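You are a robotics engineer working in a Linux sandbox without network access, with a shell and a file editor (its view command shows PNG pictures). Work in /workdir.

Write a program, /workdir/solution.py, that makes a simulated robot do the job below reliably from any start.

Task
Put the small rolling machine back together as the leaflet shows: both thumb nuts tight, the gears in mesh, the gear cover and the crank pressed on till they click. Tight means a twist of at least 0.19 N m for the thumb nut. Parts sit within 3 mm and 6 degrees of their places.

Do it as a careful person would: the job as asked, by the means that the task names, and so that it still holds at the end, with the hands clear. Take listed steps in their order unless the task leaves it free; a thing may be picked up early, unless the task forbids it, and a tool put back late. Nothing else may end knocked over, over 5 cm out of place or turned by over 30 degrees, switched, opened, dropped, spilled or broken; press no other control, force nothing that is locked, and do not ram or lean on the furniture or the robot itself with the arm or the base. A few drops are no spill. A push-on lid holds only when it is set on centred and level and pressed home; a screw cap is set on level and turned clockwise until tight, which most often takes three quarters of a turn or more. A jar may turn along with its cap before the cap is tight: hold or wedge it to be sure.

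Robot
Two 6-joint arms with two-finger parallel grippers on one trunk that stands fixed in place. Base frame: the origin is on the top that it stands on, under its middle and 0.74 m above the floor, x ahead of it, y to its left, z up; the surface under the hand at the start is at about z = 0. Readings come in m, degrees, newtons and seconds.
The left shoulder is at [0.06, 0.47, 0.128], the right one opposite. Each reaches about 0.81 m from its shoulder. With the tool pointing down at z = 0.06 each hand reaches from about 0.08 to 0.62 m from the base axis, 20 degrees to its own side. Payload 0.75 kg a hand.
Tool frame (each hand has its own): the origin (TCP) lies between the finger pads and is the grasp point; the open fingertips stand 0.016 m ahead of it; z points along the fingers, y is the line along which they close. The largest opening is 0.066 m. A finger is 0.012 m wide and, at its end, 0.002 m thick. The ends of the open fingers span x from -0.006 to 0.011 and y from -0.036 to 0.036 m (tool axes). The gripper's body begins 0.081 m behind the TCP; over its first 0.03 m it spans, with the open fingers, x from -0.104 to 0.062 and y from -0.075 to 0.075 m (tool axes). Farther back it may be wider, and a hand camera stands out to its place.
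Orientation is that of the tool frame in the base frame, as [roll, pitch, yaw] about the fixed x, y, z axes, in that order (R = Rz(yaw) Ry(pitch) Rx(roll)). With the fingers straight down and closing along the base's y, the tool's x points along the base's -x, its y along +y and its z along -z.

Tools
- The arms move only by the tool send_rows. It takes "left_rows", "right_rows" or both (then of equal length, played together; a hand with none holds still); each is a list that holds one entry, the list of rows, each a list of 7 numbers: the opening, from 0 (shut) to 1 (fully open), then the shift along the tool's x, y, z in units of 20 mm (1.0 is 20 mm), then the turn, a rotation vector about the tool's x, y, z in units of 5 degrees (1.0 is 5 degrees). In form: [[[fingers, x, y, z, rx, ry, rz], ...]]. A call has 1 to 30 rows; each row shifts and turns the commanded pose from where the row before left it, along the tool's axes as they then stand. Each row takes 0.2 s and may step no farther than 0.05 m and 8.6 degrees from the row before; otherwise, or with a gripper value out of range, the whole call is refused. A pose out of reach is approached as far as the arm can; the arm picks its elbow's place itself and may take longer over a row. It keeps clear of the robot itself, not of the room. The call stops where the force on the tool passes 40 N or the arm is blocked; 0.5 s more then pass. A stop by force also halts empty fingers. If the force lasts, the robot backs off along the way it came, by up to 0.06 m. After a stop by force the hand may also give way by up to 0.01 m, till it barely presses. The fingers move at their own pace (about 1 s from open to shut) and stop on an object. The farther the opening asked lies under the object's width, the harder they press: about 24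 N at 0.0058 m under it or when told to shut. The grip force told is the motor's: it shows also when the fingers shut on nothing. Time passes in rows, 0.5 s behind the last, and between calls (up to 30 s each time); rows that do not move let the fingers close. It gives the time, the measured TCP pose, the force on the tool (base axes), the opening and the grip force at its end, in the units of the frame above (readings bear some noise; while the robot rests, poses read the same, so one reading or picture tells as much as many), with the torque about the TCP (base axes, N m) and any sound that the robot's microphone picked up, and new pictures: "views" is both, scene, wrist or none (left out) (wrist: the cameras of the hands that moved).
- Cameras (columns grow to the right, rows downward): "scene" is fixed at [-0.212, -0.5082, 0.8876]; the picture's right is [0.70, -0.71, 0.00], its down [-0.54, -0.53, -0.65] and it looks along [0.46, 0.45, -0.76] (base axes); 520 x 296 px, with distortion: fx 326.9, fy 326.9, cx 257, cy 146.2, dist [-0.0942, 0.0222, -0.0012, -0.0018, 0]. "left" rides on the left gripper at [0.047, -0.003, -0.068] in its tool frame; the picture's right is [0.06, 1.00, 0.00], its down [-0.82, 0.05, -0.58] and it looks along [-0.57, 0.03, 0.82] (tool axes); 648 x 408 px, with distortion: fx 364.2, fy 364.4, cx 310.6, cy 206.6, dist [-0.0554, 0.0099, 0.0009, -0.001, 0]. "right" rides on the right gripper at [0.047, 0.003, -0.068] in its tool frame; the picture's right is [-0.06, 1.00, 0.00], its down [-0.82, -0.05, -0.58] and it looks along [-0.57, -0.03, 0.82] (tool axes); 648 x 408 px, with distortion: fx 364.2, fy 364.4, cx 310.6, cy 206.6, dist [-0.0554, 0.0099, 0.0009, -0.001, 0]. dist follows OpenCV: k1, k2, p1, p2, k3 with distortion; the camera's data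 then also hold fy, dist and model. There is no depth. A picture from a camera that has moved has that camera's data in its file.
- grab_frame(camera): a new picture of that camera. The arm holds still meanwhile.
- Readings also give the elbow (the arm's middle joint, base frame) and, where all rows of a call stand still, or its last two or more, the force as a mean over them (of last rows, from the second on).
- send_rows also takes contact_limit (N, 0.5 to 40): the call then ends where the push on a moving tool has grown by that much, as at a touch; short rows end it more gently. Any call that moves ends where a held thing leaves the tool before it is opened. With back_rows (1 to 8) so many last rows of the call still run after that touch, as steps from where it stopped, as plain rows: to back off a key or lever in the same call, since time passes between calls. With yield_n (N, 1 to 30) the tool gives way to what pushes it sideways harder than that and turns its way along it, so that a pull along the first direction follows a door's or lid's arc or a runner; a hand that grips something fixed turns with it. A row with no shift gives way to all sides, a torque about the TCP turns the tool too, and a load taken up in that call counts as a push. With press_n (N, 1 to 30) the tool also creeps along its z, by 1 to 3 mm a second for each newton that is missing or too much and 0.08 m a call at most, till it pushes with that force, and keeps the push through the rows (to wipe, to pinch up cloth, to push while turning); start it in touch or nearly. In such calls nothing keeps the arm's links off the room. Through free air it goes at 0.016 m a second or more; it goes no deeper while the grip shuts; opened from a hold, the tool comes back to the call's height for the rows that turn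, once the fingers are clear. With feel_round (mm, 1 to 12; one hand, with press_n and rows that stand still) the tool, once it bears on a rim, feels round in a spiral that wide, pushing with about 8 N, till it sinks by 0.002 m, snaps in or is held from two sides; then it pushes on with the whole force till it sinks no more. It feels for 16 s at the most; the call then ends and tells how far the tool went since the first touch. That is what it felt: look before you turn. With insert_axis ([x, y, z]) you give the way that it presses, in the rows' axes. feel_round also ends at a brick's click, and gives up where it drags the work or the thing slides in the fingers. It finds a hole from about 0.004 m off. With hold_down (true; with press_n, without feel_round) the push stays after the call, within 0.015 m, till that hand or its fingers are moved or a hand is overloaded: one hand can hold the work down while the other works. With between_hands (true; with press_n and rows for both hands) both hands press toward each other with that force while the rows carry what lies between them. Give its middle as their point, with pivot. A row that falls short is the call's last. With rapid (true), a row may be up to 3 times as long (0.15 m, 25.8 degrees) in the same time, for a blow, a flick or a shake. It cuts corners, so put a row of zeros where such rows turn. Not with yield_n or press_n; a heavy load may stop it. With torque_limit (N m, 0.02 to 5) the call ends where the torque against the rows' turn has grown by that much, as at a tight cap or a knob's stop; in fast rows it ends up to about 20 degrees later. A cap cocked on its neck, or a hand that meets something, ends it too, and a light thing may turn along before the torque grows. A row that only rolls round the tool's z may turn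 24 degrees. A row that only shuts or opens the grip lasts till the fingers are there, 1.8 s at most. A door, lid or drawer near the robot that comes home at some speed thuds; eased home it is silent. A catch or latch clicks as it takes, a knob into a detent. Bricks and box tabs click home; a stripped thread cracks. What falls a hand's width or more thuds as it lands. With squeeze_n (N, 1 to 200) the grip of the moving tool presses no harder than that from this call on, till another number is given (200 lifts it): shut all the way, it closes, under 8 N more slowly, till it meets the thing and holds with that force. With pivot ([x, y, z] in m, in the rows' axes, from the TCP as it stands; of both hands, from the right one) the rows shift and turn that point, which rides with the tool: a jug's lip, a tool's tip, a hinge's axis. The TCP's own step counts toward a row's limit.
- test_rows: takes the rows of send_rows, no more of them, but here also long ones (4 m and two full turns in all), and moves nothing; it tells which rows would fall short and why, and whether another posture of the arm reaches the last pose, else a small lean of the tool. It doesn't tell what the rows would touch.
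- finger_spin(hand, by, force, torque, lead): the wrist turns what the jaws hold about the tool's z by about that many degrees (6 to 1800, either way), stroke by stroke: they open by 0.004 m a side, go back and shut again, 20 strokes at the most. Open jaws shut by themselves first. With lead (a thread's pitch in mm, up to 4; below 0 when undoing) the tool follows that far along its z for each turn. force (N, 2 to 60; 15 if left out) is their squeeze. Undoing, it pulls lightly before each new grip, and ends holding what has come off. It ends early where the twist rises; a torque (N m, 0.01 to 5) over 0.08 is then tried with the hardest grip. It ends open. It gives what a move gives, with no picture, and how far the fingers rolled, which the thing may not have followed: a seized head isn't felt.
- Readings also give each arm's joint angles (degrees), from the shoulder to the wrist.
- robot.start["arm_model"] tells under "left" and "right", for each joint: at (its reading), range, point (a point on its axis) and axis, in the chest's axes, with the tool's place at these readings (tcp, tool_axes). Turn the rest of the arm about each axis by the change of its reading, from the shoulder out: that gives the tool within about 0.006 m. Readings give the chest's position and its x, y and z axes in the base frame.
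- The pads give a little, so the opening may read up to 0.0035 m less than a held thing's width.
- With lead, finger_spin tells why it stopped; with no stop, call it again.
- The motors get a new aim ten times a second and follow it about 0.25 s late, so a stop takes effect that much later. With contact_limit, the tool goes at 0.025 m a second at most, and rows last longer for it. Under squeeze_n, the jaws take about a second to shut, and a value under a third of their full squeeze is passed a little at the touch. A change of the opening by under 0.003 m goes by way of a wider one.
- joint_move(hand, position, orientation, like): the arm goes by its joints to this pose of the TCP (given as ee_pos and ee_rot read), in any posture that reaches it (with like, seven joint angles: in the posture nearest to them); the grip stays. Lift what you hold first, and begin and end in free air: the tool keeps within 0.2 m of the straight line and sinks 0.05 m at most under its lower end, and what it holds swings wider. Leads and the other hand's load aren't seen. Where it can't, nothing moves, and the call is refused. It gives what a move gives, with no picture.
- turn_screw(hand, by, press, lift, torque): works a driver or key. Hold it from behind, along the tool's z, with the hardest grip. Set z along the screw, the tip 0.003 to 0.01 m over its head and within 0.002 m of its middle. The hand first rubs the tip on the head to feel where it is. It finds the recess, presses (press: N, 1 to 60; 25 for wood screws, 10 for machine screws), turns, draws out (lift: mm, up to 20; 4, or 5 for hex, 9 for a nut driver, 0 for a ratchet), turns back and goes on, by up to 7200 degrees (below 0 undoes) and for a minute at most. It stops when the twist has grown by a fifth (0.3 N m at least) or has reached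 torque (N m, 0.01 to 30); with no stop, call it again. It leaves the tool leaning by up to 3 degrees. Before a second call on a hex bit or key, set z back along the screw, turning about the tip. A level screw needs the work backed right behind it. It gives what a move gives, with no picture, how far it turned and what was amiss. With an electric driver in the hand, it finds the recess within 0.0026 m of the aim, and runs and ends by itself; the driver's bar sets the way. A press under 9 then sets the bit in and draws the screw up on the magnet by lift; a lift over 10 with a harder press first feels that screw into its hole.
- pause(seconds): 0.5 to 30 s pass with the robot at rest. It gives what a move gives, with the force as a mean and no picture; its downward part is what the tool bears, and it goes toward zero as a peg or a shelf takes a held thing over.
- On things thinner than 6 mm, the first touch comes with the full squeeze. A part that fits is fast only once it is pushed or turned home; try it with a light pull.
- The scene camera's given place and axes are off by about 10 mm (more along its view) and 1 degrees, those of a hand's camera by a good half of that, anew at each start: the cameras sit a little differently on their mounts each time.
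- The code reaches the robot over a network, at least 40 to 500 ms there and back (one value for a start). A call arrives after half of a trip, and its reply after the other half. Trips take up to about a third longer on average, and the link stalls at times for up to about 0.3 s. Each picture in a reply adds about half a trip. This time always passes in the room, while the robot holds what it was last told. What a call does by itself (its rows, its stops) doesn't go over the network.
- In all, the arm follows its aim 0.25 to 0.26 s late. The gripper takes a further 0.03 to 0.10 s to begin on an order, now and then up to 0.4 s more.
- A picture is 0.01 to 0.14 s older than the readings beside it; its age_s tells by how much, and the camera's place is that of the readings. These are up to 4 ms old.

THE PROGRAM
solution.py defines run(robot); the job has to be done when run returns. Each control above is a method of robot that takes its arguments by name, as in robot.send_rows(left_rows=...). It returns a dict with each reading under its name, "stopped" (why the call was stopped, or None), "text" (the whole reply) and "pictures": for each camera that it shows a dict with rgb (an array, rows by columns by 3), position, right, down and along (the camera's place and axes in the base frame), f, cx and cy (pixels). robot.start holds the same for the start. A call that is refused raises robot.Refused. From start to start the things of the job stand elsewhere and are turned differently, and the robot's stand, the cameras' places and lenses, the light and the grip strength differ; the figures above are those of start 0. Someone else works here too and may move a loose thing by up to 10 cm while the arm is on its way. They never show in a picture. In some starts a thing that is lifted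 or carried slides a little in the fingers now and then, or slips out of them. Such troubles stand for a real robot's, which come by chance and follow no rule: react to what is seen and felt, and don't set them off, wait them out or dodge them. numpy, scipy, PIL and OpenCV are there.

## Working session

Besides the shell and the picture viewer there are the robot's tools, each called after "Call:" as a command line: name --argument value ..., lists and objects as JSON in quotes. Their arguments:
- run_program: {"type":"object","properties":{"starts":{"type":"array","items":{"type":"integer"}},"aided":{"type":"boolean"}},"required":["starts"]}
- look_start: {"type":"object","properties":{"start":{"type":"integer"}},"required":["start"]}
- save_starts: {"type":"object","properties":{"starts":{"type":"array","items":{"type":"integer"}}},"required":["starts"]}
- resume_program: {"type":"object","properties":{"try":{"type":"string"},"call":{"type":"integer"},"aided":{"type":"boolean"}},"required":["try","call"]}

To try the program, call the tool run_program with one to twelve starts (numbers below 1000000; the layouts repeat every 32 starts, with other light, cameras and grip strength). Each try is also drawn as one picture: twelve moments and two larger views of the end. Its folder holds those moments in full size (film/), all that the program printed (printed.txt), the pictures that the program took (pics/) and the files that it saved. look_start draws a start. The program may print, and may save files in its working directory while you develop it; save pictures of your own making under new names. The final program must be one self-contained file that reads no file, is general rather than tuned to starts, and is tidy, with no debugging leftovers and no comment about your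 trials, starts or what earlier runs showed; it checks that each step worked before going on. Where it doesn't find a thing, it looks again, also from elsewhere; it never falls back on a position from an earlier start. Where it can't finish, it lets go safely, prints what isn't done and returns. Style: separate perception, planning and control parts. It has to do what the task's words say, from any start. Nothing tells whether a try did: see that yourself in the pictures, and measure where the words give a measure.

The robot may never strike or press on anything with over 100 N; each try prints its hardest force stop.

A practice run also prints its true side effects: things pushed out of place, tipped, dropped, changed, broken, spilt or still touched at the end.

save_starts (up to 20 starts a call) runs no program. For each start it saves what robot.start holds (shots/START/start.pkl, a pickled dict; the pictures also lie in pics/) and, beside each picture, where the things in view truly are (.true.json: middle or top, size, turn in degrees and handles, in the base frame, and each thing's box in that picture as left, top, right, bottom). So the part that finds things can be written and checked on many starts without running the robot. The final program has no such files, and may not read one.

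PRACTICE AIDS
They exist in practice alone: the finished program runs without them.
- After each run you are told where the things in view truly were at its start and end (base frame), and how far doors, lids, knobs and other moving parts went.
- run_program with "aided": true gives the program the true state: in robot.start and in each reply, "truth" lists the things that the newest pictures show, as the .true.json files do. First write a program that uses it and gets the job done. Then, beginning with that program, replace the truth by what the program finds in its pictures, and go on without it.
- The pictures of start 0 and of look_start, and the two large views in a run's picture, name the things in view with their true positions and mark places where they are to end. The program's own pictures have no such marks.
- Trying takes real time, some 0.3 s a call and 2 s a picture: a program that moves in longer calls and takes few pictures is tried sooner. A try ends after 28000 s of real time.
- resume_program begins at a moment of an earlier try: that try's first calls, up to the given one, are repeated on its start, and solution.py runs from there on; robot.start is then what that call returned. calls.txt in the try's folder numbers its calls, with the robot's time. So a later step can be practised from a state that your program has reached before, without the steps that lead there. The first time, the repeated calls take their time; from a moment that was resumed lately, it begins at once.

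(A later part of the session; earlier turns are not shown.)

```bash
cd /workdir && ls && wc -l src/*.py x/*.py && cat tools/build.py
```

```text
pics
runs
shots
solution.py
src
start0
tools
v
x
   197 src/a_base.py
   245 src/b_shapes.py
   217 src/c_kit.py
   341 src/d_vision.py
   357 src/e_scan.py
    27 src/f_bench.py
   215 src/g_plan.py
   306 src/h_grasp.py
   191 src/i_arm.py
   279 src/j_crew.py
   218 src/k_fetch.py
   304 src/l_fit.py
   155 src/m_job.py
    50 x/dev.py
    43 x/drop.py
    22 x/e1.py
    14 x/e10.py
    12 x/e11.py
    27 x/e12.py
     8 x/e13.py
    58 x/e14.py
    38 x/e15.py
    28 x/e16.py
    18 x/e17.py
    18 x/e18.py
    14 x/e2.py
    21 x/e3.py
    20 x/e4.py
    23 x/e5.py
    11 x/e6.py
    24 x/e7.py
    18 x/e8.py
     9 x/e9.py
   107 x/lab.py
    32 x/pk.py
  3667 total
import sys,glob
parts=[open(f).read() for f in sorted(glob.glob('/workdir/src/*.py'))]
s=''.join(parts)
if len(sys.argv)==1: s=''.join(l for l in s.splitlines(True) if not l.rstrip().endswith('#dev'))
for extra in sys.argv[1:]: s+='\n\n'+open(f'/workdir/x/{extra}.py').read()
compile(s,'solution.py','exec');open('/workdir/solution.py','w').write(s);print(len(s.splitlines()),'lines')
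```

```bash
cd /workdir && cp -r src /tmp/src_0701 && python tools/build.py && python tools/lint.py | head -30; python tools/build.py pk dev e10; cat x/e10.py; cat x/dev.py; cat x/drop.py; cat tools/t_wip.py | head -50
```

```text
3015 lines
unused local a solid_corners 323
unused local flip symmetries 343
unused local here slopes 967
unused local quality found 1172
unused local shapes missing 1185
unused local picture resting_fits 1223
unused local shape resting_fits 1223
unused local known resting_fits 1223
unused local pictures rack_guesses 1269
unused local foot obstacles 1342
unused local low obstacles 1342
unused local far obstacles 1342
unused local skip things 1376
unused local T is_free_above 1466
unused local active next_view 1594
unused local T column_cost 1662
unused local shape passes 1693
unused local up passes 1693
unused local source drafts 1708
unused local room table_berths 1756
unused local farness table_berths 1756
unused local side plan_nudge 1855
unused local face plan_nudge 1855
unused local T plan_nudge 1855
unused local room shove 2523
unused local side nudge_wiper 2848
unused globals ['run']
3015 lines; over 120: [555, 979, 1062, 1106, 1167, 1377, 1579, 1720, 1731, 1746, 1819, 1858, 1865, 2300, 2310, 2423, 2461, 2495, 2548, 2552]
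3154 lines
def run(robot):
    if RESUME:
        job,n,truth=load(RESUME,Tap(robot));TAP[0].n=n
        for a in job.crew.arms: a.read(robot.start)
    else: job=Job(Tap(robot))
    try:
        job.assemble() if RESUME else job.run()
        say('RESULT done')
    except Exception:
        say('RESULT failed at',job.done,short_trace());keep(job,'failed')
    try: job.stand_clear()
    except Exception: say('CLEAR',short_trace())
    finish()
RESUME=None
import time,os,traceback
cv2.setNumThreads(1)
np.set_printoptions(precision=2,suppress=True,linewidth=220)
LOGF=open('log.txt','w');T0=time.time();TAP=[None];SHOTS=[];VERB=[0]
def say(*a): print(TAP[0].n if TAP[0] else 0,*a,file=LOGF,flush=True)
class Tap:
    def __init__(s,robot): s.r=robot;s.start=robot.start;s.Refused=robot.Refused;s.n=0;s.truth=list(robot.start.get('truth',[]));TAP[0]=s;s.clock=0
    def __getattr__(s,k):
        f=getattr(s.r,k)
        def g(**kw):
            d=f(**kw);s.n+=1;s.clock=d.get('clock',s.clock)
            if d.get('truth'): s.truth=d['truth']
            extra=[l for l in d['text'].split('\n') if not l.startswith(('clock','left_','right_','chest','left joints','right joints','stops so far','hardest press'))]
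            if extra: say('   #',k,' | '.join(extra)[:400])
            return d
        return g
def six(D): return np.r_[D[:3,3]/MM,rotvec(D[:3,:3])/DEG]
_send=Arm.send
def send(s,aims,*a,**k):
    q0=s.q;c0=s.aim;r=_send(s,aims,*a,**k)
    if VERB[0]: say('    ',s.side[0],len(aims),'daim',(aims[-1]-c0)/DEG,'dq',(s.q-q0)/DEG,'lead',(s.aim-s.q)/DEG,'p',s.tool[:3,3]/MM,'F',s.force)
    return r
Arm.send=send
_picture=Arm.picture
def picture(s):
    p=_picture(s);d=s.reply['pictures'][s.side];p.shot=dict(i=len(SHOTS),data={k:v for k,v in d.items() if k!='rgb'},jpg=cv2.imencode('.jpg',p.rgb,[1,96,cv2.IMWRITE_JPEG_SAMPLING_FACTOR,cv2.IMWRITE_JPEG_SAMPLING_FACTOR_444])[1],q=s.q,side=s.side,pose=p.pose,tool=s.tool,opening=s.opening,n=s.robot.n,truth=s.robot.truth,fits=[],tag='');SHOTS.append(p.shot);return p
Arm.picture=picture
_locate=locate;QUIET=('sightings','<genexpr>','fit_mount','confirm','resting_fits','<listcomp>')
def locate(p,shape,guess,spread,others=()):
    f=_locate(p,shape,guess,spread,others);who=sys._getframe(1).f_code.co_name
    if who=='track': return f
    if hasattr(p,'shot') and who not in QUIET:
        p.shot['fits'].append((key(shape),guess,f.pose,spread,[(key(t.shape),t.pose) for t in others]));p.shot['tag']=who
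        say('   loc',p.shot['i'],who,key(shape),round(f.support,2),f.count,six(inv(guess)@f.pose).round(1))
    return f
import sys
def keep(obj,name):
    dump((obj,TAP[0].n,TAP[0].truth),f'state_{TAP[0].n}.gz');say('STATE',name,'clock %.0f wall %.0f cpu %.0f'%(TAP[0].clock,time.time()-T0,time.process_time()))
def finish():
    import resource;pickle.dump(SHOTS,open('shots.pkl','wb'));say('END clock %.0f wall %.0f cpu %.0f MB %.0f'%(TAP[0].clock,time.time()-T0,time.process_time(),resource.getrusage(0).ru_maxrss/1024))
def true_pose(t): return upright([*t['centre'][:2],t['foot_top_z'][0]],t['yaw']*DEG)@shift(-.0327*(t['name']=='crank'))
_track=track
def track(p,shape,guess,tight,wide,others=()):
    f=_track(p,shape,guess,tight,wide,others);who=sys._getframe(1).f_code.co_name
    if hasattr(p,'shot'):
        p.shot['fits'].append((key(shape),guess,f.pose,(tight,wide),[(key(t.shape),t.pose) for t in others]));p.shot['tag']=who
        say('   trk',p.shot['i'],who,key(shape),round(f.support,2),f.count,six(inv(guess)@f.pose).round(1))
    return f
def short_trace():
    e=sys.exc_info();return repr(e[1])+' @ '+' < '.join('%s:%d'%(f.name,f.lineno) for f in traceback.extract_tb(e[2])[::-1])
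# forced slips while a part is carried
import zlib
def forced(robot,steps,count,salt):
    rng=np.random.default_rng(zlib.crc32(repr((robot.start['left_joint angles'],robot.start['right_joint angles'],salt)).encode()))
    return {int(k):rng.uniform(.1,.9) for k in rng.choice(steps,count,replace=False)}
DROPS={};JOB=[None]
_go=Crew.go
def go(s,arm,q):
    if arm.load and JOB[0].done in DROPS:
        f=DROPS.pop(JOB[0].done)
        if s.active is s.other(arm): s.park(s.active)
        s.active=arm;space=s.space(arm);route=space.route(arm.q,q,14*MM) or space.route(arm.q,q,5*MM)
        path=np.array([arm.q]+list(route));d=np.r_[0,np.cumsum([travel(a,b) for a,b in zip(path,path[1:])])]
        at=lambda t: np.array([np.interp(t*d[-1],d,path[:,j]) for j in range(6)])
        arm.follow([at(t) for t in np.linspace(0,f,8)[1:]]);load=arm.load;arm.load=None
        arm.grip=(arm.opening+6*MM)/FULL_OPENING;arm.follow([at(t) for t in np.linspace(f,min(f+.08,1),3)[1:]])
        arm.set_fingers(0);part=Thing(load.shape,arm.tool@load.pose);say('FORCED','%.2f'%f,part.middle/MM);arm.aim_known=False
        raise Dropped(part)
    return _go(s,arm,q)
Crew.go=go
class Enough(BaseException): pass
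_do=Job.do
def do(s,step):
    if s.done>=STOP: raise Enough()
    return _do(s,step)
Job.do=do
def run(robot):
    if RESUME:
        job,n,truth=load(RESUME,Tap(robot));TAP[0].n=n
        for a in job.crew.arms: a.read(robot.start)
    else: job=Job(Tap(robot))
    JOB[0]=job;DROPS.update(forced(robot,*PLAN));say('PLAN',DROPS)
    try:
        job.assemble() if RESUME else job.run()
        say('RESULT done')
    except Enough: say('RESULT enough')
    except Exception:
        say('RESULT failed at',job.done,short_trace());keep(job,'failed')
    try: job.stand_clear()
    except Exception: say('CLEAR',short_trace())
    finish()
RESUME=None
PLAN=(range(7),2,1);STOP=7
# refit the held wiper in logged pictures; t_wip.py runs
exec(open('/workdir/tools/ld.py').read());cv2.setNumThreads(1)
import re
def nums(s): return [float(x) for x in re.findall(r'-?\d+\.?\d*',s)]
out=[]
for d in sorted(sum((glob.glob('/workdir/runs/'+g+'*') for g in sys.argv[1:]),[])):
    S=pickle.load(open(d+'/shots.pkl','rb'));L=open(d+'/log.txt').read()
    for k in (2,3):
        m=re.search(r'STATE step %d .*?STATE'%k,L,re.S)
        if not m: continue
        t=m[0];pk=re.search(r'pick.*tilt (-?\d+)',t);ids=[int(i) for i in re.findall(r'trk (\d+) see_load',t)[:2]];P=re.findall(r'PECK 26 \[(.*?)\]',t)
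        if len(ids)<2 or t.count(' pick ')>1: continue
        seat=re.search(r'seat 3 \[(.*?)\]',t);seat=nums(seat[1])
        class A: pass
        a=A();s=S[ids[0]];a.load=Thing(WIPER,inv(s['tool'])@s['fits'][0][1]);sup=[]
        for j,i in enumerate(ids):
            s=S[i];a.tool=s['tool'];a.held=Thing(WIPER,a.tool@a.load.pose);n,g,T,sp,o=s['fits'][0];p=pic(s)
            Arm.see_load(a,p,[Thing(SHAPES[x],y) for x,y in o],j==0)
            sup.append(locate(p,WIPER,a.tool@a.load.pose,sp[0]*.01).support)
        dlt=six(inv(T)@a.tool@a.load.pose);pe=np.array(nums(P[0]))
        print(d[14:],k,'tilt',pk[1],'pecks',len(P),'sup',np.array(sup),'new-old',dlt[:5],'seat z %.1f -> %.1f'%(seat[2],seat[2]+dlt[2]),'peck1',pe[:2],flush=True)
        if len(P)<3: out.append([seat[2],seat[2]+dlt[2]])
print(np.mean(out,0),np.std(out,0))
```

```bash
cd /workdir && cat src/a_base.py src/b_shapes.py
```

```text
"""Put the small rolling machine together.

The file has four parts: geometry and the models of robot and kit, perception,
planning, and control with the steps of the leaflet.  Lengths are in metres,
angles in radians, and poses are 4 x 4 matrices.
"""
import copy
import itertools
import re
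from dataclasses import dataclass
from functools import cached_property, lru_cache

import cv2
import numpy as np
from scipy.spatial import cKDTree
from scipy.spatial.transform import Rotation

MM = 1e-3
DEG = np.pi / 180
X, Y, Z = np.eye(3)


class Trouble(Exception):
    """A step did not work out."""


# ---------------------------------------------------------------------------
# Geometry
# ---------------------------------------------------------------------------

def rot(vector):
    return cv2.Rodrigues(np.asarray(vector, float))[0]


def rotvec(R):
    return Rotation.from_matrix(R).as_rotvec()


def pose(R=np.eye(3), p=(0, 0, 0)):
    T = np.eye(4)
    T[:3, :3] = R
    T[:3, 3] = p
    return T


def shift(x=0.0, y=0.0, z=0.0):
    return pose(p=(x, y, z))


def upright(p, yaw=0.0):
    return pose(rot(yaw * Z), p)


def twist(x):
    return pose(rot(x[3:6]), x[:3])


def untwist(T):
    return np.r_[T[:3, 3], rotvec(T[:3, :3])]


def inv(T):
    return pose(T[:3, :3].T, -T[:3, :3].T @ T[:3, 3])


def apply(T, points):
    return np.asarray(points) @ T[:3, :3].T + T[:3, 3]


def norm(v):
    return np.linalg.norm(v, axis=-1)


def unit(v):
    return v / (norm(v)[..., None] + 1e-12)


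def wrap(angle, period=2 * np.pi):
    return (angle + period / 2) % period - period / 2


def yaw_of(T):
    return np.arctan2(T[1, 0] - T[0, 1], T[0, 0] + T[1, 1])


def arc(cosine):
    return np.arccos(np.clip(cosine, -1, 1))


def lean_of(T):
    return arc(T[2, 2])


def flat(T):
    """The upright pose on the table under a pose."""
    return upright(T[:3, 3] * [1, 1, 0], yaw_of(T))


def yaw_to(v):
    return np.arctan2(v[1], v[0])


def blend(A, B, t):
    """The pose a fraction t of the way from A to B."""
    R = A[:3, :3] @ rot(t * rotvec(A[:3, :3].T @ B[:3, :3]))
    return pose(R, A[:3, 3] + t * (B[:3, 3] - A[:3, 3]))


def level_fit(model, seen):
    """The pose on the table that best carries points in x and y onto others."""
    a, b = (points @ [1, 1j] for points in (model, seen))
    turn = np.angle(np.vdot(a - a.mean(), b - b.mean()))
    origin = b.mean() - np.exp(1j * turn) * a.mean()
    return upright((origin.real, origin.imag, 0), turn)


def sigmas(*values):
    """Three lengths in mm and three angles in degrees, as a twist."""
    return np.array(values, float) * np.repeat([MM, DEG], 3)


# ---------------------------------------------------------------------------
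# The arm's kinematics
# ---------------------------------------------------------------------------

class Chain:
    """One arm: the pose that its joints read, and the pose that it truly has."""

    ELBOW = np.array([0.0594, 0.0, 0.3])
    FOREARM = 0.3
    HAND = 0.1995
    LOW = np.array([-150, -70, 24, -120, 12, -168]) * DEG
    HIGH = np.array([150, 66, 168, 120, 121, 168]) * DEG

    def __init__(self, side, shoulder):
        self.sign = 1 if side == "left" else -1
        self.shoulder = np.array(shoulder, float)
        self.offsets = np.zeros(6)
        self.sag = np.zeros(3)

    def links(self, q):
        """The tool's pose, and the axis of each joint with a point on it."""
        s = self.sign
        waist = rot(-s * q[0] * Z)
        upper = waist @ rot(q[1] * Y)
        fore = upper @ rot(q[2] * Y)
        roll = fore @ rot(-s * q[3] * Z)
        hand = roll @ rot(q[4] * Y) @ rot(-s * q[5] * Z)
        elbow = self.shoulder + upper @ self.ELBOW
        wrist = elbow + self.FOREARM * fore[:, 2]
        axes = np.array([-s * Z, waist[:, 1], waist[:, 1], -s * fore[:, 2], roll[:, 1], -s * hand[:, 2]])
        points = np.array([self.shoulder, self.shoulder, elbow, wrist, wrist, wrist])
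        return pose(hand, wrist + self.HAND * hand[:, 2]), axes, points

    def forward(self, q):
        return self.links(q)[0]

    def inverse(self, T):
        """Joints for a pose, elbow up and wrist bent down; None beyond the arm's length."""
        s = self.sign
        w = T[:3, 3] - self.HAND * T[:3, 2] - self.shoulder
        upper, far = norm(self.ELBOW), norm(w)
        if not 0.05 < far < upper + self.FOREARM:
            return None
        knee = np.arctan2(self.ELBOW[0], self.ELBOW[2])
        inner = np.arccos((upper ** 2 + far ** 2 - self.FOREARM ** 2) / (2 * upper * far))
        bend = np.arccos((far ** 2 - upper ** 2 - self.FOREARM ** 2) / (2 * upper * self.FOREARM))
        heading = np.arctan2(w[1], w[0])
        lift = np.arctan2(norm(w[:2]), w[2]) - inner - knee
        M = (rot(heading * Z) @ rot((lift + bend + knee) * Y)).T @ T[:3, :3]
        return np.array([-s * heading, lift, bend + knee, -s * np.arctan2(M[1, 2], M[0, 2]),
                         lean_of(M), -s * np.arctan2(M[2, 1], -M[2, 0])])

    @staticmethod
    def levers(q):
        """How far out the upper arm, the forearm and the hand point."""
        upper, fore = np.sin(q[1] + 0.2), np.sin(q[1] + q[2])
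        return upper, fore, fore * np.cos(q[4]) + np.cos(q[1] + q[2]) * np.sin(q[4]) * np.cos(q[3])

    def slack(self, q, offsets=None, sag=None):
        """How far each joint truly stands from its reading."""
        slack = np.array(self.offsets if offsets is None else offsets)
        sag = self.sag if sag is None else sag
        upper, fore, hand = self.levers(q)
        slack[[1, 2, 4]] += sag * [upper + 0.6 * fore, fore - 1, hand]
        return slack

    def true_pose(self, q):
        return self.forward(q + self.slack(q))

    def joints_for(self, T):
        """The readings at which the tool truly has this pose; None if out of reach."""
        true = self.inverse(T)
        if true is None:
            return None
        q = true - self.slack(true - self.offsets)
        return q if np.all(q > self.LOW) and np.all(q < self.HIGH) else None


# ---------------------------------------------------------------------------
# Shapes: what a thing looks like, and the room that it takes
# ---------------------------------------------------------------------------

class Shape:
    """Edges for the camera and solids for hiding and collisions; built in mm.

    An edge's sign is 1 where it is darker to its left, -1 where it is darker to
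    its right, and 0 where that depends on the background.  Turns about z by the
    period change nothing; a round thing has the period 0.  A reversible thing
    is the same upside down.
    """

    def __init__(self, name, pitch=1.5, period=2 * np.pi, reversible=False):
        self.name, self.pitch, self.period, self.reversible = name, pitch, period, reversible
        self.points, self.tangents, self.signs = np.zeros((0, 3)), np.zeros((0, 3)), np.zeros(0)
        self.flanks, self.cylinders, self.boxes = [], [], []
        self.underside = None

    def _add(self, points, tangents, sign):
        self.points = np.vstack([self.points, points * MM])
        self.tangents = np.vstack([self.tangents, tangents])
        self.signs = np.r_[self.signs, np.broadcast_to(sign, len(points))]
        return self

    def line(self, a, b, sign=0, pitch=None):
        a, b = np.array(a, float), np.array(b, float)
        n = max(1, int(norm(b - a) / (pitch or self.pitch)) - 1)
        t = np.arange(1, n + 1)[:, None] / (n + 1)
        return self._add(a + t * (b - a), np.tile(unit(b - a), (n, 1)), sign)

    def frame(self, hx, hy, z, x=0, sign=0, pitch=None):
        corners = [(x - hx, -hy, z), (x + hx, -hy, z), (x + hx, hy, z), (x - hx, hy, z)]
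        for a, b in zip(corners, corners[1:] + corners[:1]):
            self.line(a, b, sign, pitch)
        return self

    def ring(self, r, z, x=0, sign=0):
        a = np.linspace(0, 2 * np.pi, max(16, int(2 * np.pi * r / self.pitch)), endpoint=False)
        c, s = np.cos(a), np.sin(a)
        return self._add(np.c_[x + r * c, r * s, z + 0 * a], np.c_[-s, c, 0 * a], sign)

    def flank(self, r, z0, z1, x=0, pitch=None):
        """The two lines along which a cylinder stands out from its background."""
        n = max(2, int((z1 - z0) / (pitch or self.pitch)))
        self.flanks.append((x * MM, r * MM, (z0 + (np.arange(n) + 0.5) * (z1 - z0) / n) * MM))
        return self

    def cylinder(self, r, z0, z1, x=0):
        self.cylinders.append(np.array([x, r, z0, z1]) * MM)
        return self

    def box(self, hx, hy, z0, z1, x=0, y=0):
        self.boxes.append(np.array([[x - hx, y - hy, z0], [x + hx, y + hy, z1]]) * MM)
        return self

    def join(self, other, x, z, edges=True):
        """Take in another shape that stands at x and z."""
        offset = np.array([x, 0, z]) * MM
        self.cylinders += [c + offset[[0, 1, 2, 2]] for c in other.cylinders]
        self.boxes += [b + offset for b in other.boxes]
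        if edges:
            self.flanks += [(fx + offset[0], r, heights + offset[2]) for fx, r, heights in other.flanks]
            self._add((other.points + offset) / MM, other.tangents, other.signs)
        return self

    def below(self):
        """A copy to take further edges, which count when the shape is seen from the side or from below."""
        self.underside = Shape(self.name, self.pitch).join(self, 0, 0)
        return self.underside

    def facing(self, eye):
        return self.underside if self.underside and eye[2] < 0.55 * norm(eye) else self

    def edges(self, eye):
        """Points, tangents and signs of the edges as seen from a place in the shape's frame."""
        model = self.facing(eye)
        points, tangents, signs = [model.points], [model.tangents], [model.signs]
        for x, r, heights in model.flanks:
            to_eye = eye[:2] - [x, 0]
            if norm(to_eye) < 1.3 * r:
                continue
            for side in (-1, 1):
                a = np.arctan2(to_eye[1], to_eye[0]) + side * np.arccos(r / norm(to_eye))
                points.append(np.c_[x + r * np.cos(a) + 0 * heights, r * np.sin(a) + 0 * heights, heights])
                tangents.append(np.tile(Z, (len(heights), 1)))
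                signs.append(0 * heights)
        return np.vstack(points), np.vstack(tangents), np.concatenate(signs)

    def hides(self, points, eye, grow):
        """Which points the solids, grown by so much, hide from the eye."""
        ray = eye - points
        ray[np.abs(ray) < 1e-9] = 1e-9
        hidden = np.zeros(len(points), bool)
        for low, high in self.boxes:
            t0, t1 = (low - grow - points) / ray, (high + grow - points) / ray
            enter, leave = np.minimum(t0, t1).max(1), np.maximum(t0, t1).min(1)
            hidden |= np.maximum(enter, 0) < np.minimum(leave, 1)
        for x, r, z0, z1 in self.cylinders:
            p, d = points[:, :2] - [x, 0], ray[:, :2]
            dd = (d * d).sum(1)
            middle = -(p * d).sum(1) / dd
            half = np.sqrt(np.maximum(middle ** 2 - ((p * p).sum(1) - (r + grow) ** 2) / dd, 0))
            t0, t1 = (z0 - grow - points[:, 2]) / ray[:, 2], (z1 + grow - points[:, 2]) / ray[:, 2]
            enter = np.maximum(middle - half, np.minimum(t0, t1))
            leave = np.minimum(middle + half, np.maximum(t0, t1))
            hidden |= np.maximum(enter, 0) < np.minimum(leave, 1)
        return hidden

    def distance(self, points):
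        """How far points are from the solids; below 0 inside."""
        gaps = []
        if self.boxes:
            low, high = np.array(self.boxes).transpose(1, 0, 2)[:, :, None]
            gaps.append(np.maximum(low - points, points - high))
        for x, r, z0, z1 in self.cylinders:
            side = np.hypot(points[:, 0] - x, points[:, 1]) - r
            gaps.append(np.c_[side, np.minimum(side, 0), np.maximum(z0 - points[:, 2], points[:, 2] - z1)][None])
        gaps = np.concatenate(gaps)
        outside = np.maximum(gaps, 0)
        return (np.sqrt(np.einsum("snk,snk->sn", outside, outside)) + np.minimum(gaps.max(2), 0)).min(0)

    @cached_property
    def solid_corners(self):
        a = np.arange(24) * np.pi / 6
        drums = [np.c_[x + r * np.cos(a), r * np.sin(a), np.repeat(ends, 12)] for x, r, *ends in self.cylinders]
        return drums + [np.array(list(itertools.product(*box.T))) for box in self.boxes]

    @cached_property
    def corners(self):
        return np.vstack(self.solid_corners)

    @cached_property
    def bounds(self):
        return np.array([self.corners.min(0), self.corners.max(0)])

    @cached_property
    def spins(self):
        """The turns about z that change nothing."""
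        period = self.period or 15 * DEG
        return [upright((0, 0, 0), k * period) for k in range(round(2 * np.pi / period))]

    @cached_property
    def symmetries(self):
        flip = pose(rot(np.pi * X), self.bounds[1] * Z)
        return self.spins + [flip @ spin for spin in self.spins if self.reversible]

    @cached_property
    def size(self):
        return np.ptp(self.bounds, axis=0).max()

    @cached_property
    def skin(self):
        """Points all over the solids."""
        def steps(a, b, pitch):
            return np.linspace(a, b, int((b - a) / pitch) + 2)
        points = []
        for low, high in self.boxes:
            pitch = max(6 * MM, norm(high - low) / 18)
            grid = np.array(list(itertools.product(*(steps(a, b, pitch) for a, b in zip(low, high)))))
            points.append(grid[np.any(np.isclose(grid, low) | np.isclose(grid, high), 1)])
        for x, r, z0, z1 in self.cylinders:
            pitch = max(6 * MM, r / 2)
            a, z = (v.ravel() for v in np.meshgrid(steps(0, 2 * np.pi, pitch / r)[1:], steps(z0, z1, pitch)))
            points += [np.c_[x + r * np.cos(a), r * np.sin(a), z], [[x, 0, z1]]]
        return np.vstack(points)


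class Bar(Shape):
    """An upright box with rounded edges."""

    def __init__(self, name, hx, hy, length, radius):
        super().__init__(name, 1.5, np.pi, True)
        self.box(hx, hy, 0, length).radius = radius * MM
        hx, hy, ends = hx - radius, hy - radius, (radius, length - radius)
        for x, y in itertools.product((-hx, hx), (-hy, hy)):
            self.line((x, y, ends[0]), (x, y, ends[1]), pitch=4)
        for side, z in itertools.product((-1, 1), ends):
            self.line((side * hx, -hy, z), (side * hx, hy, z), pitch=1.2)
            self.line((-hx, side * hy, z), (hx, side * hy, z), pitch=0.45)

    def edges(self, eye):
        """A rounded edge shows where the view grazes it; from near by it shows only as an outline."""
        outward = unit(np.sign(self.points - self.bounds.mean(0)) * (np.abs(self.tangents) < 0.5))
        grazed = unit(np.cross(self.tangents, eye - self.points))
        match = np.einsum("nk,nk->n", grazed, outward)[:, None]
        points = self.points + self.radius * np.where(np.abs(match) > 0.7, grazed * np.sign(match), outward)
        shows = (np.abs(match[:, 0]) > 0.7) | (norm(eye - points) > 0.1)
        # Where a face is seen edge-on, its far edges would be drawn to those in front of them.
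        shows &= ~self.hides(points + 0.35 * (eye - points), eye, 0.5 * MM)
        return points[shows], self.tangents[shows], self.signs[shows]


@dataclass(eq=False)
class Thing:
    shape: Shape
    pose: np.ndarray

    @property
    def middle(self):
        return apply(self.pose, self.shape.bounds.mean(0))

    @property
    def skin(self):
        return apply(self.pose, self.shape.skin)

    @property
    def heights(self):
        """Of its lowest and its highest point."""
        heights = apply(self.pose, self.shape.corners)[:, 2]
        return heights.min(), heights.max()

    def distance(self, points):
        return self.shape.distance(apply(inv(self.pose), np.atleast_2d(points)))

    def hides(self, points, eye):
        return self.shape.hides(apply(inv(self.pose), points), apply(inv(self.pose), eye), 0.6 * MM)


@lru_cache(None)
def hand_shape(gap, sweep=0):
    """The room that a hand takes with its fingers so many mm apart and opening by so many more, in the tool's frame."""
    shape = Shape("hand")
    slices = [(16, 12, -2, 9.5, 3.5), (12, 7, -4, 10.5, 5.5), (7, 0, -7, 12, 8.5), (0, -8, -10, 14, 11.5),
              (-8, -16, -13, 16, 15), (-16, -24, -16, 18, 18.5), (-24, -34, -20, 22, 23), (-34, -76, -27, 30, 27)]
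    for front, back, x0, x1, thick in slices:
        inner, outer = gap / 2 + (16 - front) * 0.1, (gap + sweep) / 2 + thick
        for side in (-1, 1):
            shape.box((x1 - x0) / 2, (outer - inner) / 2, back, front, (x0 + x1) / 2, side * (outer + inner) / 2)
    rail, camera, motor = (20, 77, -102, -73), (24, 14, -98, -64, 44), (62, 33, -138, -96, -46)
    return shape.box(*rail).box(34, 55, -102, -83, -4).box(*camera).box(*motor).cylinder(42, -225, -130)


def finger_shape(opening):
    """The outlines that the fingers show to their own camera, in the tool's frame."""
    shape = Shape("fingers", 1.2)
    for side in (1, -1):
        def at(x, y, z):
            return x, side * (y + opening / MM / 2), z
        shape.line(at(-1.2, 0, 16), at(6.5, 0, 16), -side, 1.0)
        shape.line(at(-1.2, 0, 16), at(-25.5, 6.7, -50.3), side, 2.2)
        shape.line(at(8.92, 2.13, 15), at(12.0, 8.87, -0.4), -side, 1.0)
    return shape
```

```bash
cd /workdir && cat src/c_kit.py
```

```text
# The kit, in mm.  Each part has its origin in its lowest face and z up; the
# machine's frame is that of the housing, with x toward the long roller.
DECK, ROD_TOP, PLATE_SEAT = 26, 156, 136
ROD_X, SLOT_X, ROLLER_X = 54, 32, 13
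STUB, BARREL_TOP = 11, 120.5
TOOTH = 36 * DEG


def housing_shape():
    shape = Shape("end housing", 2.0).frame(66, 33, DECK, pitch=4).box(66, 33, 0, DECK)
    shape.ring(6.45, DECK, ROLLER_X, 1).ring(4.4, DECK, -ROLLER_X, 1)
    for side in (-1, 1):
        shape.frame(3.4, 10.45, DECK, side * SLOT_X, 1, 3).cylinder(3, DECK, ROD_TOP, side * ROD_X)
        shape.flank(2.95, DECK + 8, 138, side * ROD_X, 5).ring(2.5, ROD_TOP, side * ROD_X)
    return shape


def roller_shape(name, length):
    shape = Shape(name, period=0).cylinder(4, 0, length - 1.5).cylinder(12.5, STUB + 0.5, BARREL_TOP - 0.5)
    shape.ring(12.05, BARREL_TOP).ring(12.5, STUB + 0.5).flank(12.5, STUB + 3, BARREL_TOP - 2, pitch=4)
    shape.ring(2.5, length).flank(4, BARREL_TOP + 2, length - 2, pitch=2).below().flank(4, 1.5, STUB - 1)
    return shape


def plate_shape():
    shape = Shape("side plate", 1.5, np.pi, True).box(66, 27, 0, 6).frame(66, 27, 6, pitch=3.5)
    for side in (-1, 1):
        shape.ring(7.4, 6, side * ROLLER_X).ring(3.6, 6, side * ROD_X)
    return shape


def gear_shape():
    shape = Shape("brass gear", 1.1, TOOTH, True).ring(4.38, 10, sign=1).cylinder(14.5, 0, 10)
    flank = np.array([[9.25, 2.95, 10], [9.56, 1.7, 10], [12.5, 1.53, 10], [14.9, 0.67, 10]])
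    for k in range(10):
        tooth = np.vstack([flank, flank[::-1] * [1, -1, 1]]) @ rot(-k * TOOTH * Z)
        for a, b in zip(tooth, tooth[1:]):
            shape.line(a, b, pitch=0.8)
    return shape


def cover_shape():
    shape = Shape("gear cover", 1.3, np.pi).box(34, 21, 0, 26).frame(34, 21, 26, pitch=2.5)
    underside = shape.ring(4.8, 26, ROLLER_X, 1).ring(4.8, 26, -ROLLER_X, 1).below()
    underside.frame(34, 21, 0, pitch=2.5).frame(31, 18, 0, sign=-1, pitch=2.5)
    for x, y in itertools.product((-34, 34), (-21, 21)):
        underside.line((x, y, 0), (x, y, 26), pitch=2.5)
    return shape


def crank_shape():
    shape = Shape("crank", 1.3).cylinder(8.4, 0, 18).ring(8.6, 18).flank(8.35, 2, 16)
    shape.cylinder(8.7, 4, 35, 65).ring(8.7, 34.3, 65).flank(8.85, 12, 32, 65, 2).box(32, 6.5, 0, 4, 40)
    shape.line((9, 6.55, 4), (56, 6.55, 4), pitch=2).line((9, -6.55, 4), (56, -6.55, 4), pitch=2)
    shape.below().ring(8.4, 0).line((9, 6.55, 0), (71, 6.55, 0), pitch=2).line((9, -6.55, 0), (71, -6.55, 0), pitch=2)
    return shape


HOUSING, WIPER, PLATE = housing_shape(), Bar("blue wiper", 3, 10, 120, 0.8), plate_shape()
GEAR, COVER, CRANK = gear_shape(), cover_shape(), crank_shape()
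LONG_ROLLER, SHORT_ROLLER = roller_shape("long roller", 168), roller_shape("short roller", 152)
TUBE = Shape("spacer tube", 1.2, 0, True).cylinder(6.4, 0, 110).ring(6.45, 110).ring(3.64, 110, sign=1)
TUBE.ring(6.5, 0).flank(6.5, 2, 108, pitch=4)
BUSH = Shape("nylon bush", 1.3, 0).cylinder(10.4, 6.2, 14).cylinder(7, 0, 6.2).ring(10.43, 14).ring(10.43, 6.25)
BUSH.ring(4.35, 14, sign=1).below().ring(7, 0).ring(4.35, 0, sign=-1).flank(10.4, 6.7, 13.5).flank(7, 0.5, 5.5)
NUT = Shape("thumb nut", 1.3, 0).cylinder(12.6, 7.4, 16.6).cylinder(7, 0, 7.4).ring(12.44, 17).ring(12.74, 7.4)
NUT.ring(3.54, 17, sign=1).below().ring(7, 0).ring(3.5, 0, sign=-1).flank(12.6, 8, 16).flank(7, 0.5, 6.5)

# The tall parts wait in a rack, the others on the table or on a low rest.
RACKED = [(LONG_ROLLER, (-60, 35, 9)), (SHORT_ROLLER, (0, 35, 9)), (TUBE, (60, 35, 20)),
          (WIPER, (-60, -35, 6)), (WIPER, (0, -35, 6)), (TUBE, (60, -35, 20))]
LOOSE = {HOUSING: 1, PLATE: 1, COVER: 1, CRANK: 1, GEAR: 2, BUSH: 2, NUT: 2}
PLATE_REST = 12 * MM
REST = Shape("rest").box(6, 40, 0, 11, 34).box(6, 40, 0, 11, -34)
RACK = Shape("rack").box(90, 65, 0, 20).box(3, 3, 20, 40, 60, 35).box(3, 3, 20, 40, 60, -35)
MAST = Shape("mast").cylinder(48, 0, 110).cylinder(40, 110, 450, -25)
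FOOT = Shape("foot of an arm").cylinder(105, 0, 22).cylinder(65, 22, 55)
TURRET = Shape("what a hand is kept off at its own shoulder").cylinder(106, 0, 86).cylinder(50, 86, 160)
ARM_LINK = Shape("link of an arm").cylinder(55, -30, 330)
ARM_HAND = Shape("other hand").box(105, 90, -215, -60, -15).box(45, 75, -60, 25)
LEAFLET_HEIGHT, LEAFLET_LEAN = 0.265, 0.44

# The logarithms of red to green, of blue to green, and of brightness to that of the table.
TABLE_TINT = np.array([0.14, -0.83])
TINTS = {LONG_ROLLER: (0, -0.4, -0.4), SHORT_ROLLER: (0, -0.4, -0.4), WIPER: (-0.8, 0.5, -1.1), TUBE: (-0.2, -0.3, -2),
         PLATE: (-0.2, -0.1, 0.55), BUSH: (-0.15, -0.2, 0.7), NUT: (-0.15, -0.15, 0.35), GEAR: (0.25, -1.9, -0.6),
         COVER: (-2.1, 0, -0.3), CRANK: (-0.7, -0.1, -0.2)}

# The turns from upright in which a fallen part can come to rest, by how many grips it takes to undo them.
FALLS = {LONG_ROLLER: [90 * Y], SHORT_ROLLER: [90 * Y], TUBE: [90 * Y], WIPER: [90 * Y, 90 * X], GEAR: [90 * Y],
         BUSH: [61 * Y, 90 * Y, 180 * Y], NUT: [53 * Y, 90 * Y, 180 * Y], COVER: [90 * Y, 180 * Y, 90 * X],
         CRANK: [90 * X, -90 * X]}


def laid(shape, R):
    """The pose of a shape that is turned like this and lies on the table, with its middle over the origin."""
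    return pose(R, np.r_[-(R @ shape.bounds.mean(0))[:2], -(shape.corners @ R[2]).min()])


def resting(shape):
    """The ways in which a thing may rest on the table, upright first."""
    return [laid(shape, rot(turn * DEG)) for turn in [0 * Z] + FALLS.get(shape, [])]


def laid_out(shape):
    """How a loose part rests at the start."""
    return shift(z=PLATE_REST * (shape is PLATE))


def nearest_rest(thing):
    """(angle, index, pose): the way of resting that a thing is nearest to, and the like-looking pose that matches it."""
    T = thing.pose
    if thing.shape.period == 0:
        T = T @ upright((0, 0, 0), yaw_to(-T[2]))
    return min(((arc((T @ turn)[2, :3] @ rest[2, :3]), index, T @ turn) for turn in thing.shape.symmetries
                for index, rest in enumerate(resting(thing.shape))), key=lambda option: round(option[0], 6))


def settled(thing, tolerance=4 * DEG):
    """A measured thing, put level and on the table if it nearly is."""
    angle, index, T = nearest_rest(thing)
    if angle < tolerance:
        up = T[:3, :3] @ resting(thing.shape)[index][2, :3]
        T = pose(p=thing.middle) @ pose(rot(angle * unit(np.cross(up, Z)))) @ pose(p=-thing.middle) @ T
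    lowest = Thing(thing.shape, T).heights[0]
    return Thing(thing.shape, shift(z=-lowest * (lowest < 3.5 * MM)) @ T)


def is_tall(shape):
    return shape.bounds[1, 2] > 0.1


@dataclass(frozen=True, eq=False)
class Pinch:
    """A place on a part's axis at which the fingers can hold it; lengths in mm."""
    width: float             # between the fingers
    middle: float            # height of what they hold
    tips: float              # the fingertips stay above this height on a part that is set down upright
    turns: tuple = (0 * Z,)  # in degrees, from a tool that closes along the part's y
    pads: tuple = (1,)       # places across the pads, along the tool's x


PINCHES = {
    LONG_ROLLER: [Pinch(25, 104, 97)], SHORT_ROLLER: [Pinch(25, 104, 97)], TUBE: [Pinch(12, 93, 86)],
    WIPER: [Pinch(20, 103, 96, pads=(4, 0)), Pinch(6, 103, 96, (90 * Z,))], PLATE: [Pinch(54, 2, -5)],
    BUSH: [Pinch(20, 10, 7.7)], NUT: [Pinch(24, 12, 8.5)], GEAR: [Pinch(28.5, 5, 2.3)],
    COVER: [Pinch(42, 13, 9), Pinch(26, 13, 9, (90 * X, -90 * X))],
    CRANK: [Pinch(16.8, 9, 4, (0 * Z, 180 * Z)), Pinch(16.8, 15, 5.5, (90 * Z, -90 * Z))],
}


@dataclass(eq=False)
class Berth:
    """A pose of a part, which it enters and leaves straight up and down over so much height."""
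    pose: np.ndarray
    rise: float = 30 * MM
    falls: tuple = (0,)      # heights from which the part may be left to slide into it


@dataclass(frozen=True)
class Step:
    """Where a part goes in the machine; the heights are those of its foot, in mm."""
    shape: Shape
    x: float
    gates: tuple             # where it has to find its way onto or into something
    seat: float              # where it ends

    @property
    def rest(self):
        """Where it comes to rest when it is set on; a nut then stands on its thread."""
        return self.seat + THREAD * (self.shape is NUT)

    @property
    def clicks(self):
        return self.shape in (COVER, CRANK)

    def place(self, yaw=0.0):
        """The part's pose in the machine when it has been set on."""
        return upright((self.x * MM, 0, self.rest * MM), yaw)

    def berth(self, machine, yaw):
        """A tube may be left to slide down the rest of its rod."""
        return Berth(machine.pose @ self.place(yaw), self.rise, (0, 0.03, 0.06) if self.shape is TUBE else (0,))

    @property
    def rise(self):
        """From there up to where it is free of the machine, in m."""
        return (max(self.gates[0], LONG_TOP * (self.shape is COVER)) + 8 - self.rest) * MM


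LONG_TOP, SHORT_TOP, ROD_LEDGE, PLATE_TOP, GEAR_TOP, THREAD = 183, 167, 140, 142, 160, 7
STEPS = [
    Step(LONG_ROLLER, ROLLER_X, (DECK,), DECK - STUB), Step(SHORT_ROLLER, -ROLLER_X, (DECK,), DECK - STUB),
    Step(WIPER, SLOT_X, (DECK,), 14), Step(WIPER, -SLOT_X, (DECK,), 14),
    Step(TUBE, ROD_X, (ROD_TOP, ROD_LEDGE), DECK), Step(TUBE, -ROD_X, (ROD_TOP, ROD_LEDGE), DECK),
    Step(PLATE, 0, (LONG_TOP, SHORT_TOP, ROD_TOP, ROD_LEDGE), PLATE_SEAT),
    Step(BUSH, ROLLER_X, (LONG_TOP, PLATE_TOP), PLATE_SEAT), Step(BUSH, -ROLLER_X, (SHORT_TOP, PLATE_TOP), PLATE_SEAT),
    Step(NUT, ROD_X, (ROD_TOP,), PLATE_TOP), Step(NUT, -ROD_X, (ROD_TOP,), PLATE_TOP),
    Step(GEAR, ROLLER_X, (LONG_TOP,), 150), Step(GEAR, -ROLLER_X, (SHORT_TOP, GEAR_TOP), 150),
    Step(COVER, 0, (GEAR_TOP,), PLATE_TOP), Step(CRANK, ROLLER_X, (LONG_TOP,), 168),
]


@lru_cache(None)
def machine_shape(done, without=None):
    """The machine after so many steps, if need be without the part of one of them."""
    shape = Shape("machine").join(HOUSING, 0, 0, done < 7)
    for step in STEPS[:done]:
        if step is not without:
            shape.join(step.shape, step.x, step.seat, done >= 7 and step.shape not in (GEAR, WIPER, TUBE))
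    for side in (-1, 1):
        shape.flank(2.9, 143, ROD_TOP - 1, side * ROD_X, 2)
        if done >= 7:
            shape.ring(2.5, ROD_TOP, side * ROD_X)
    return shape
```

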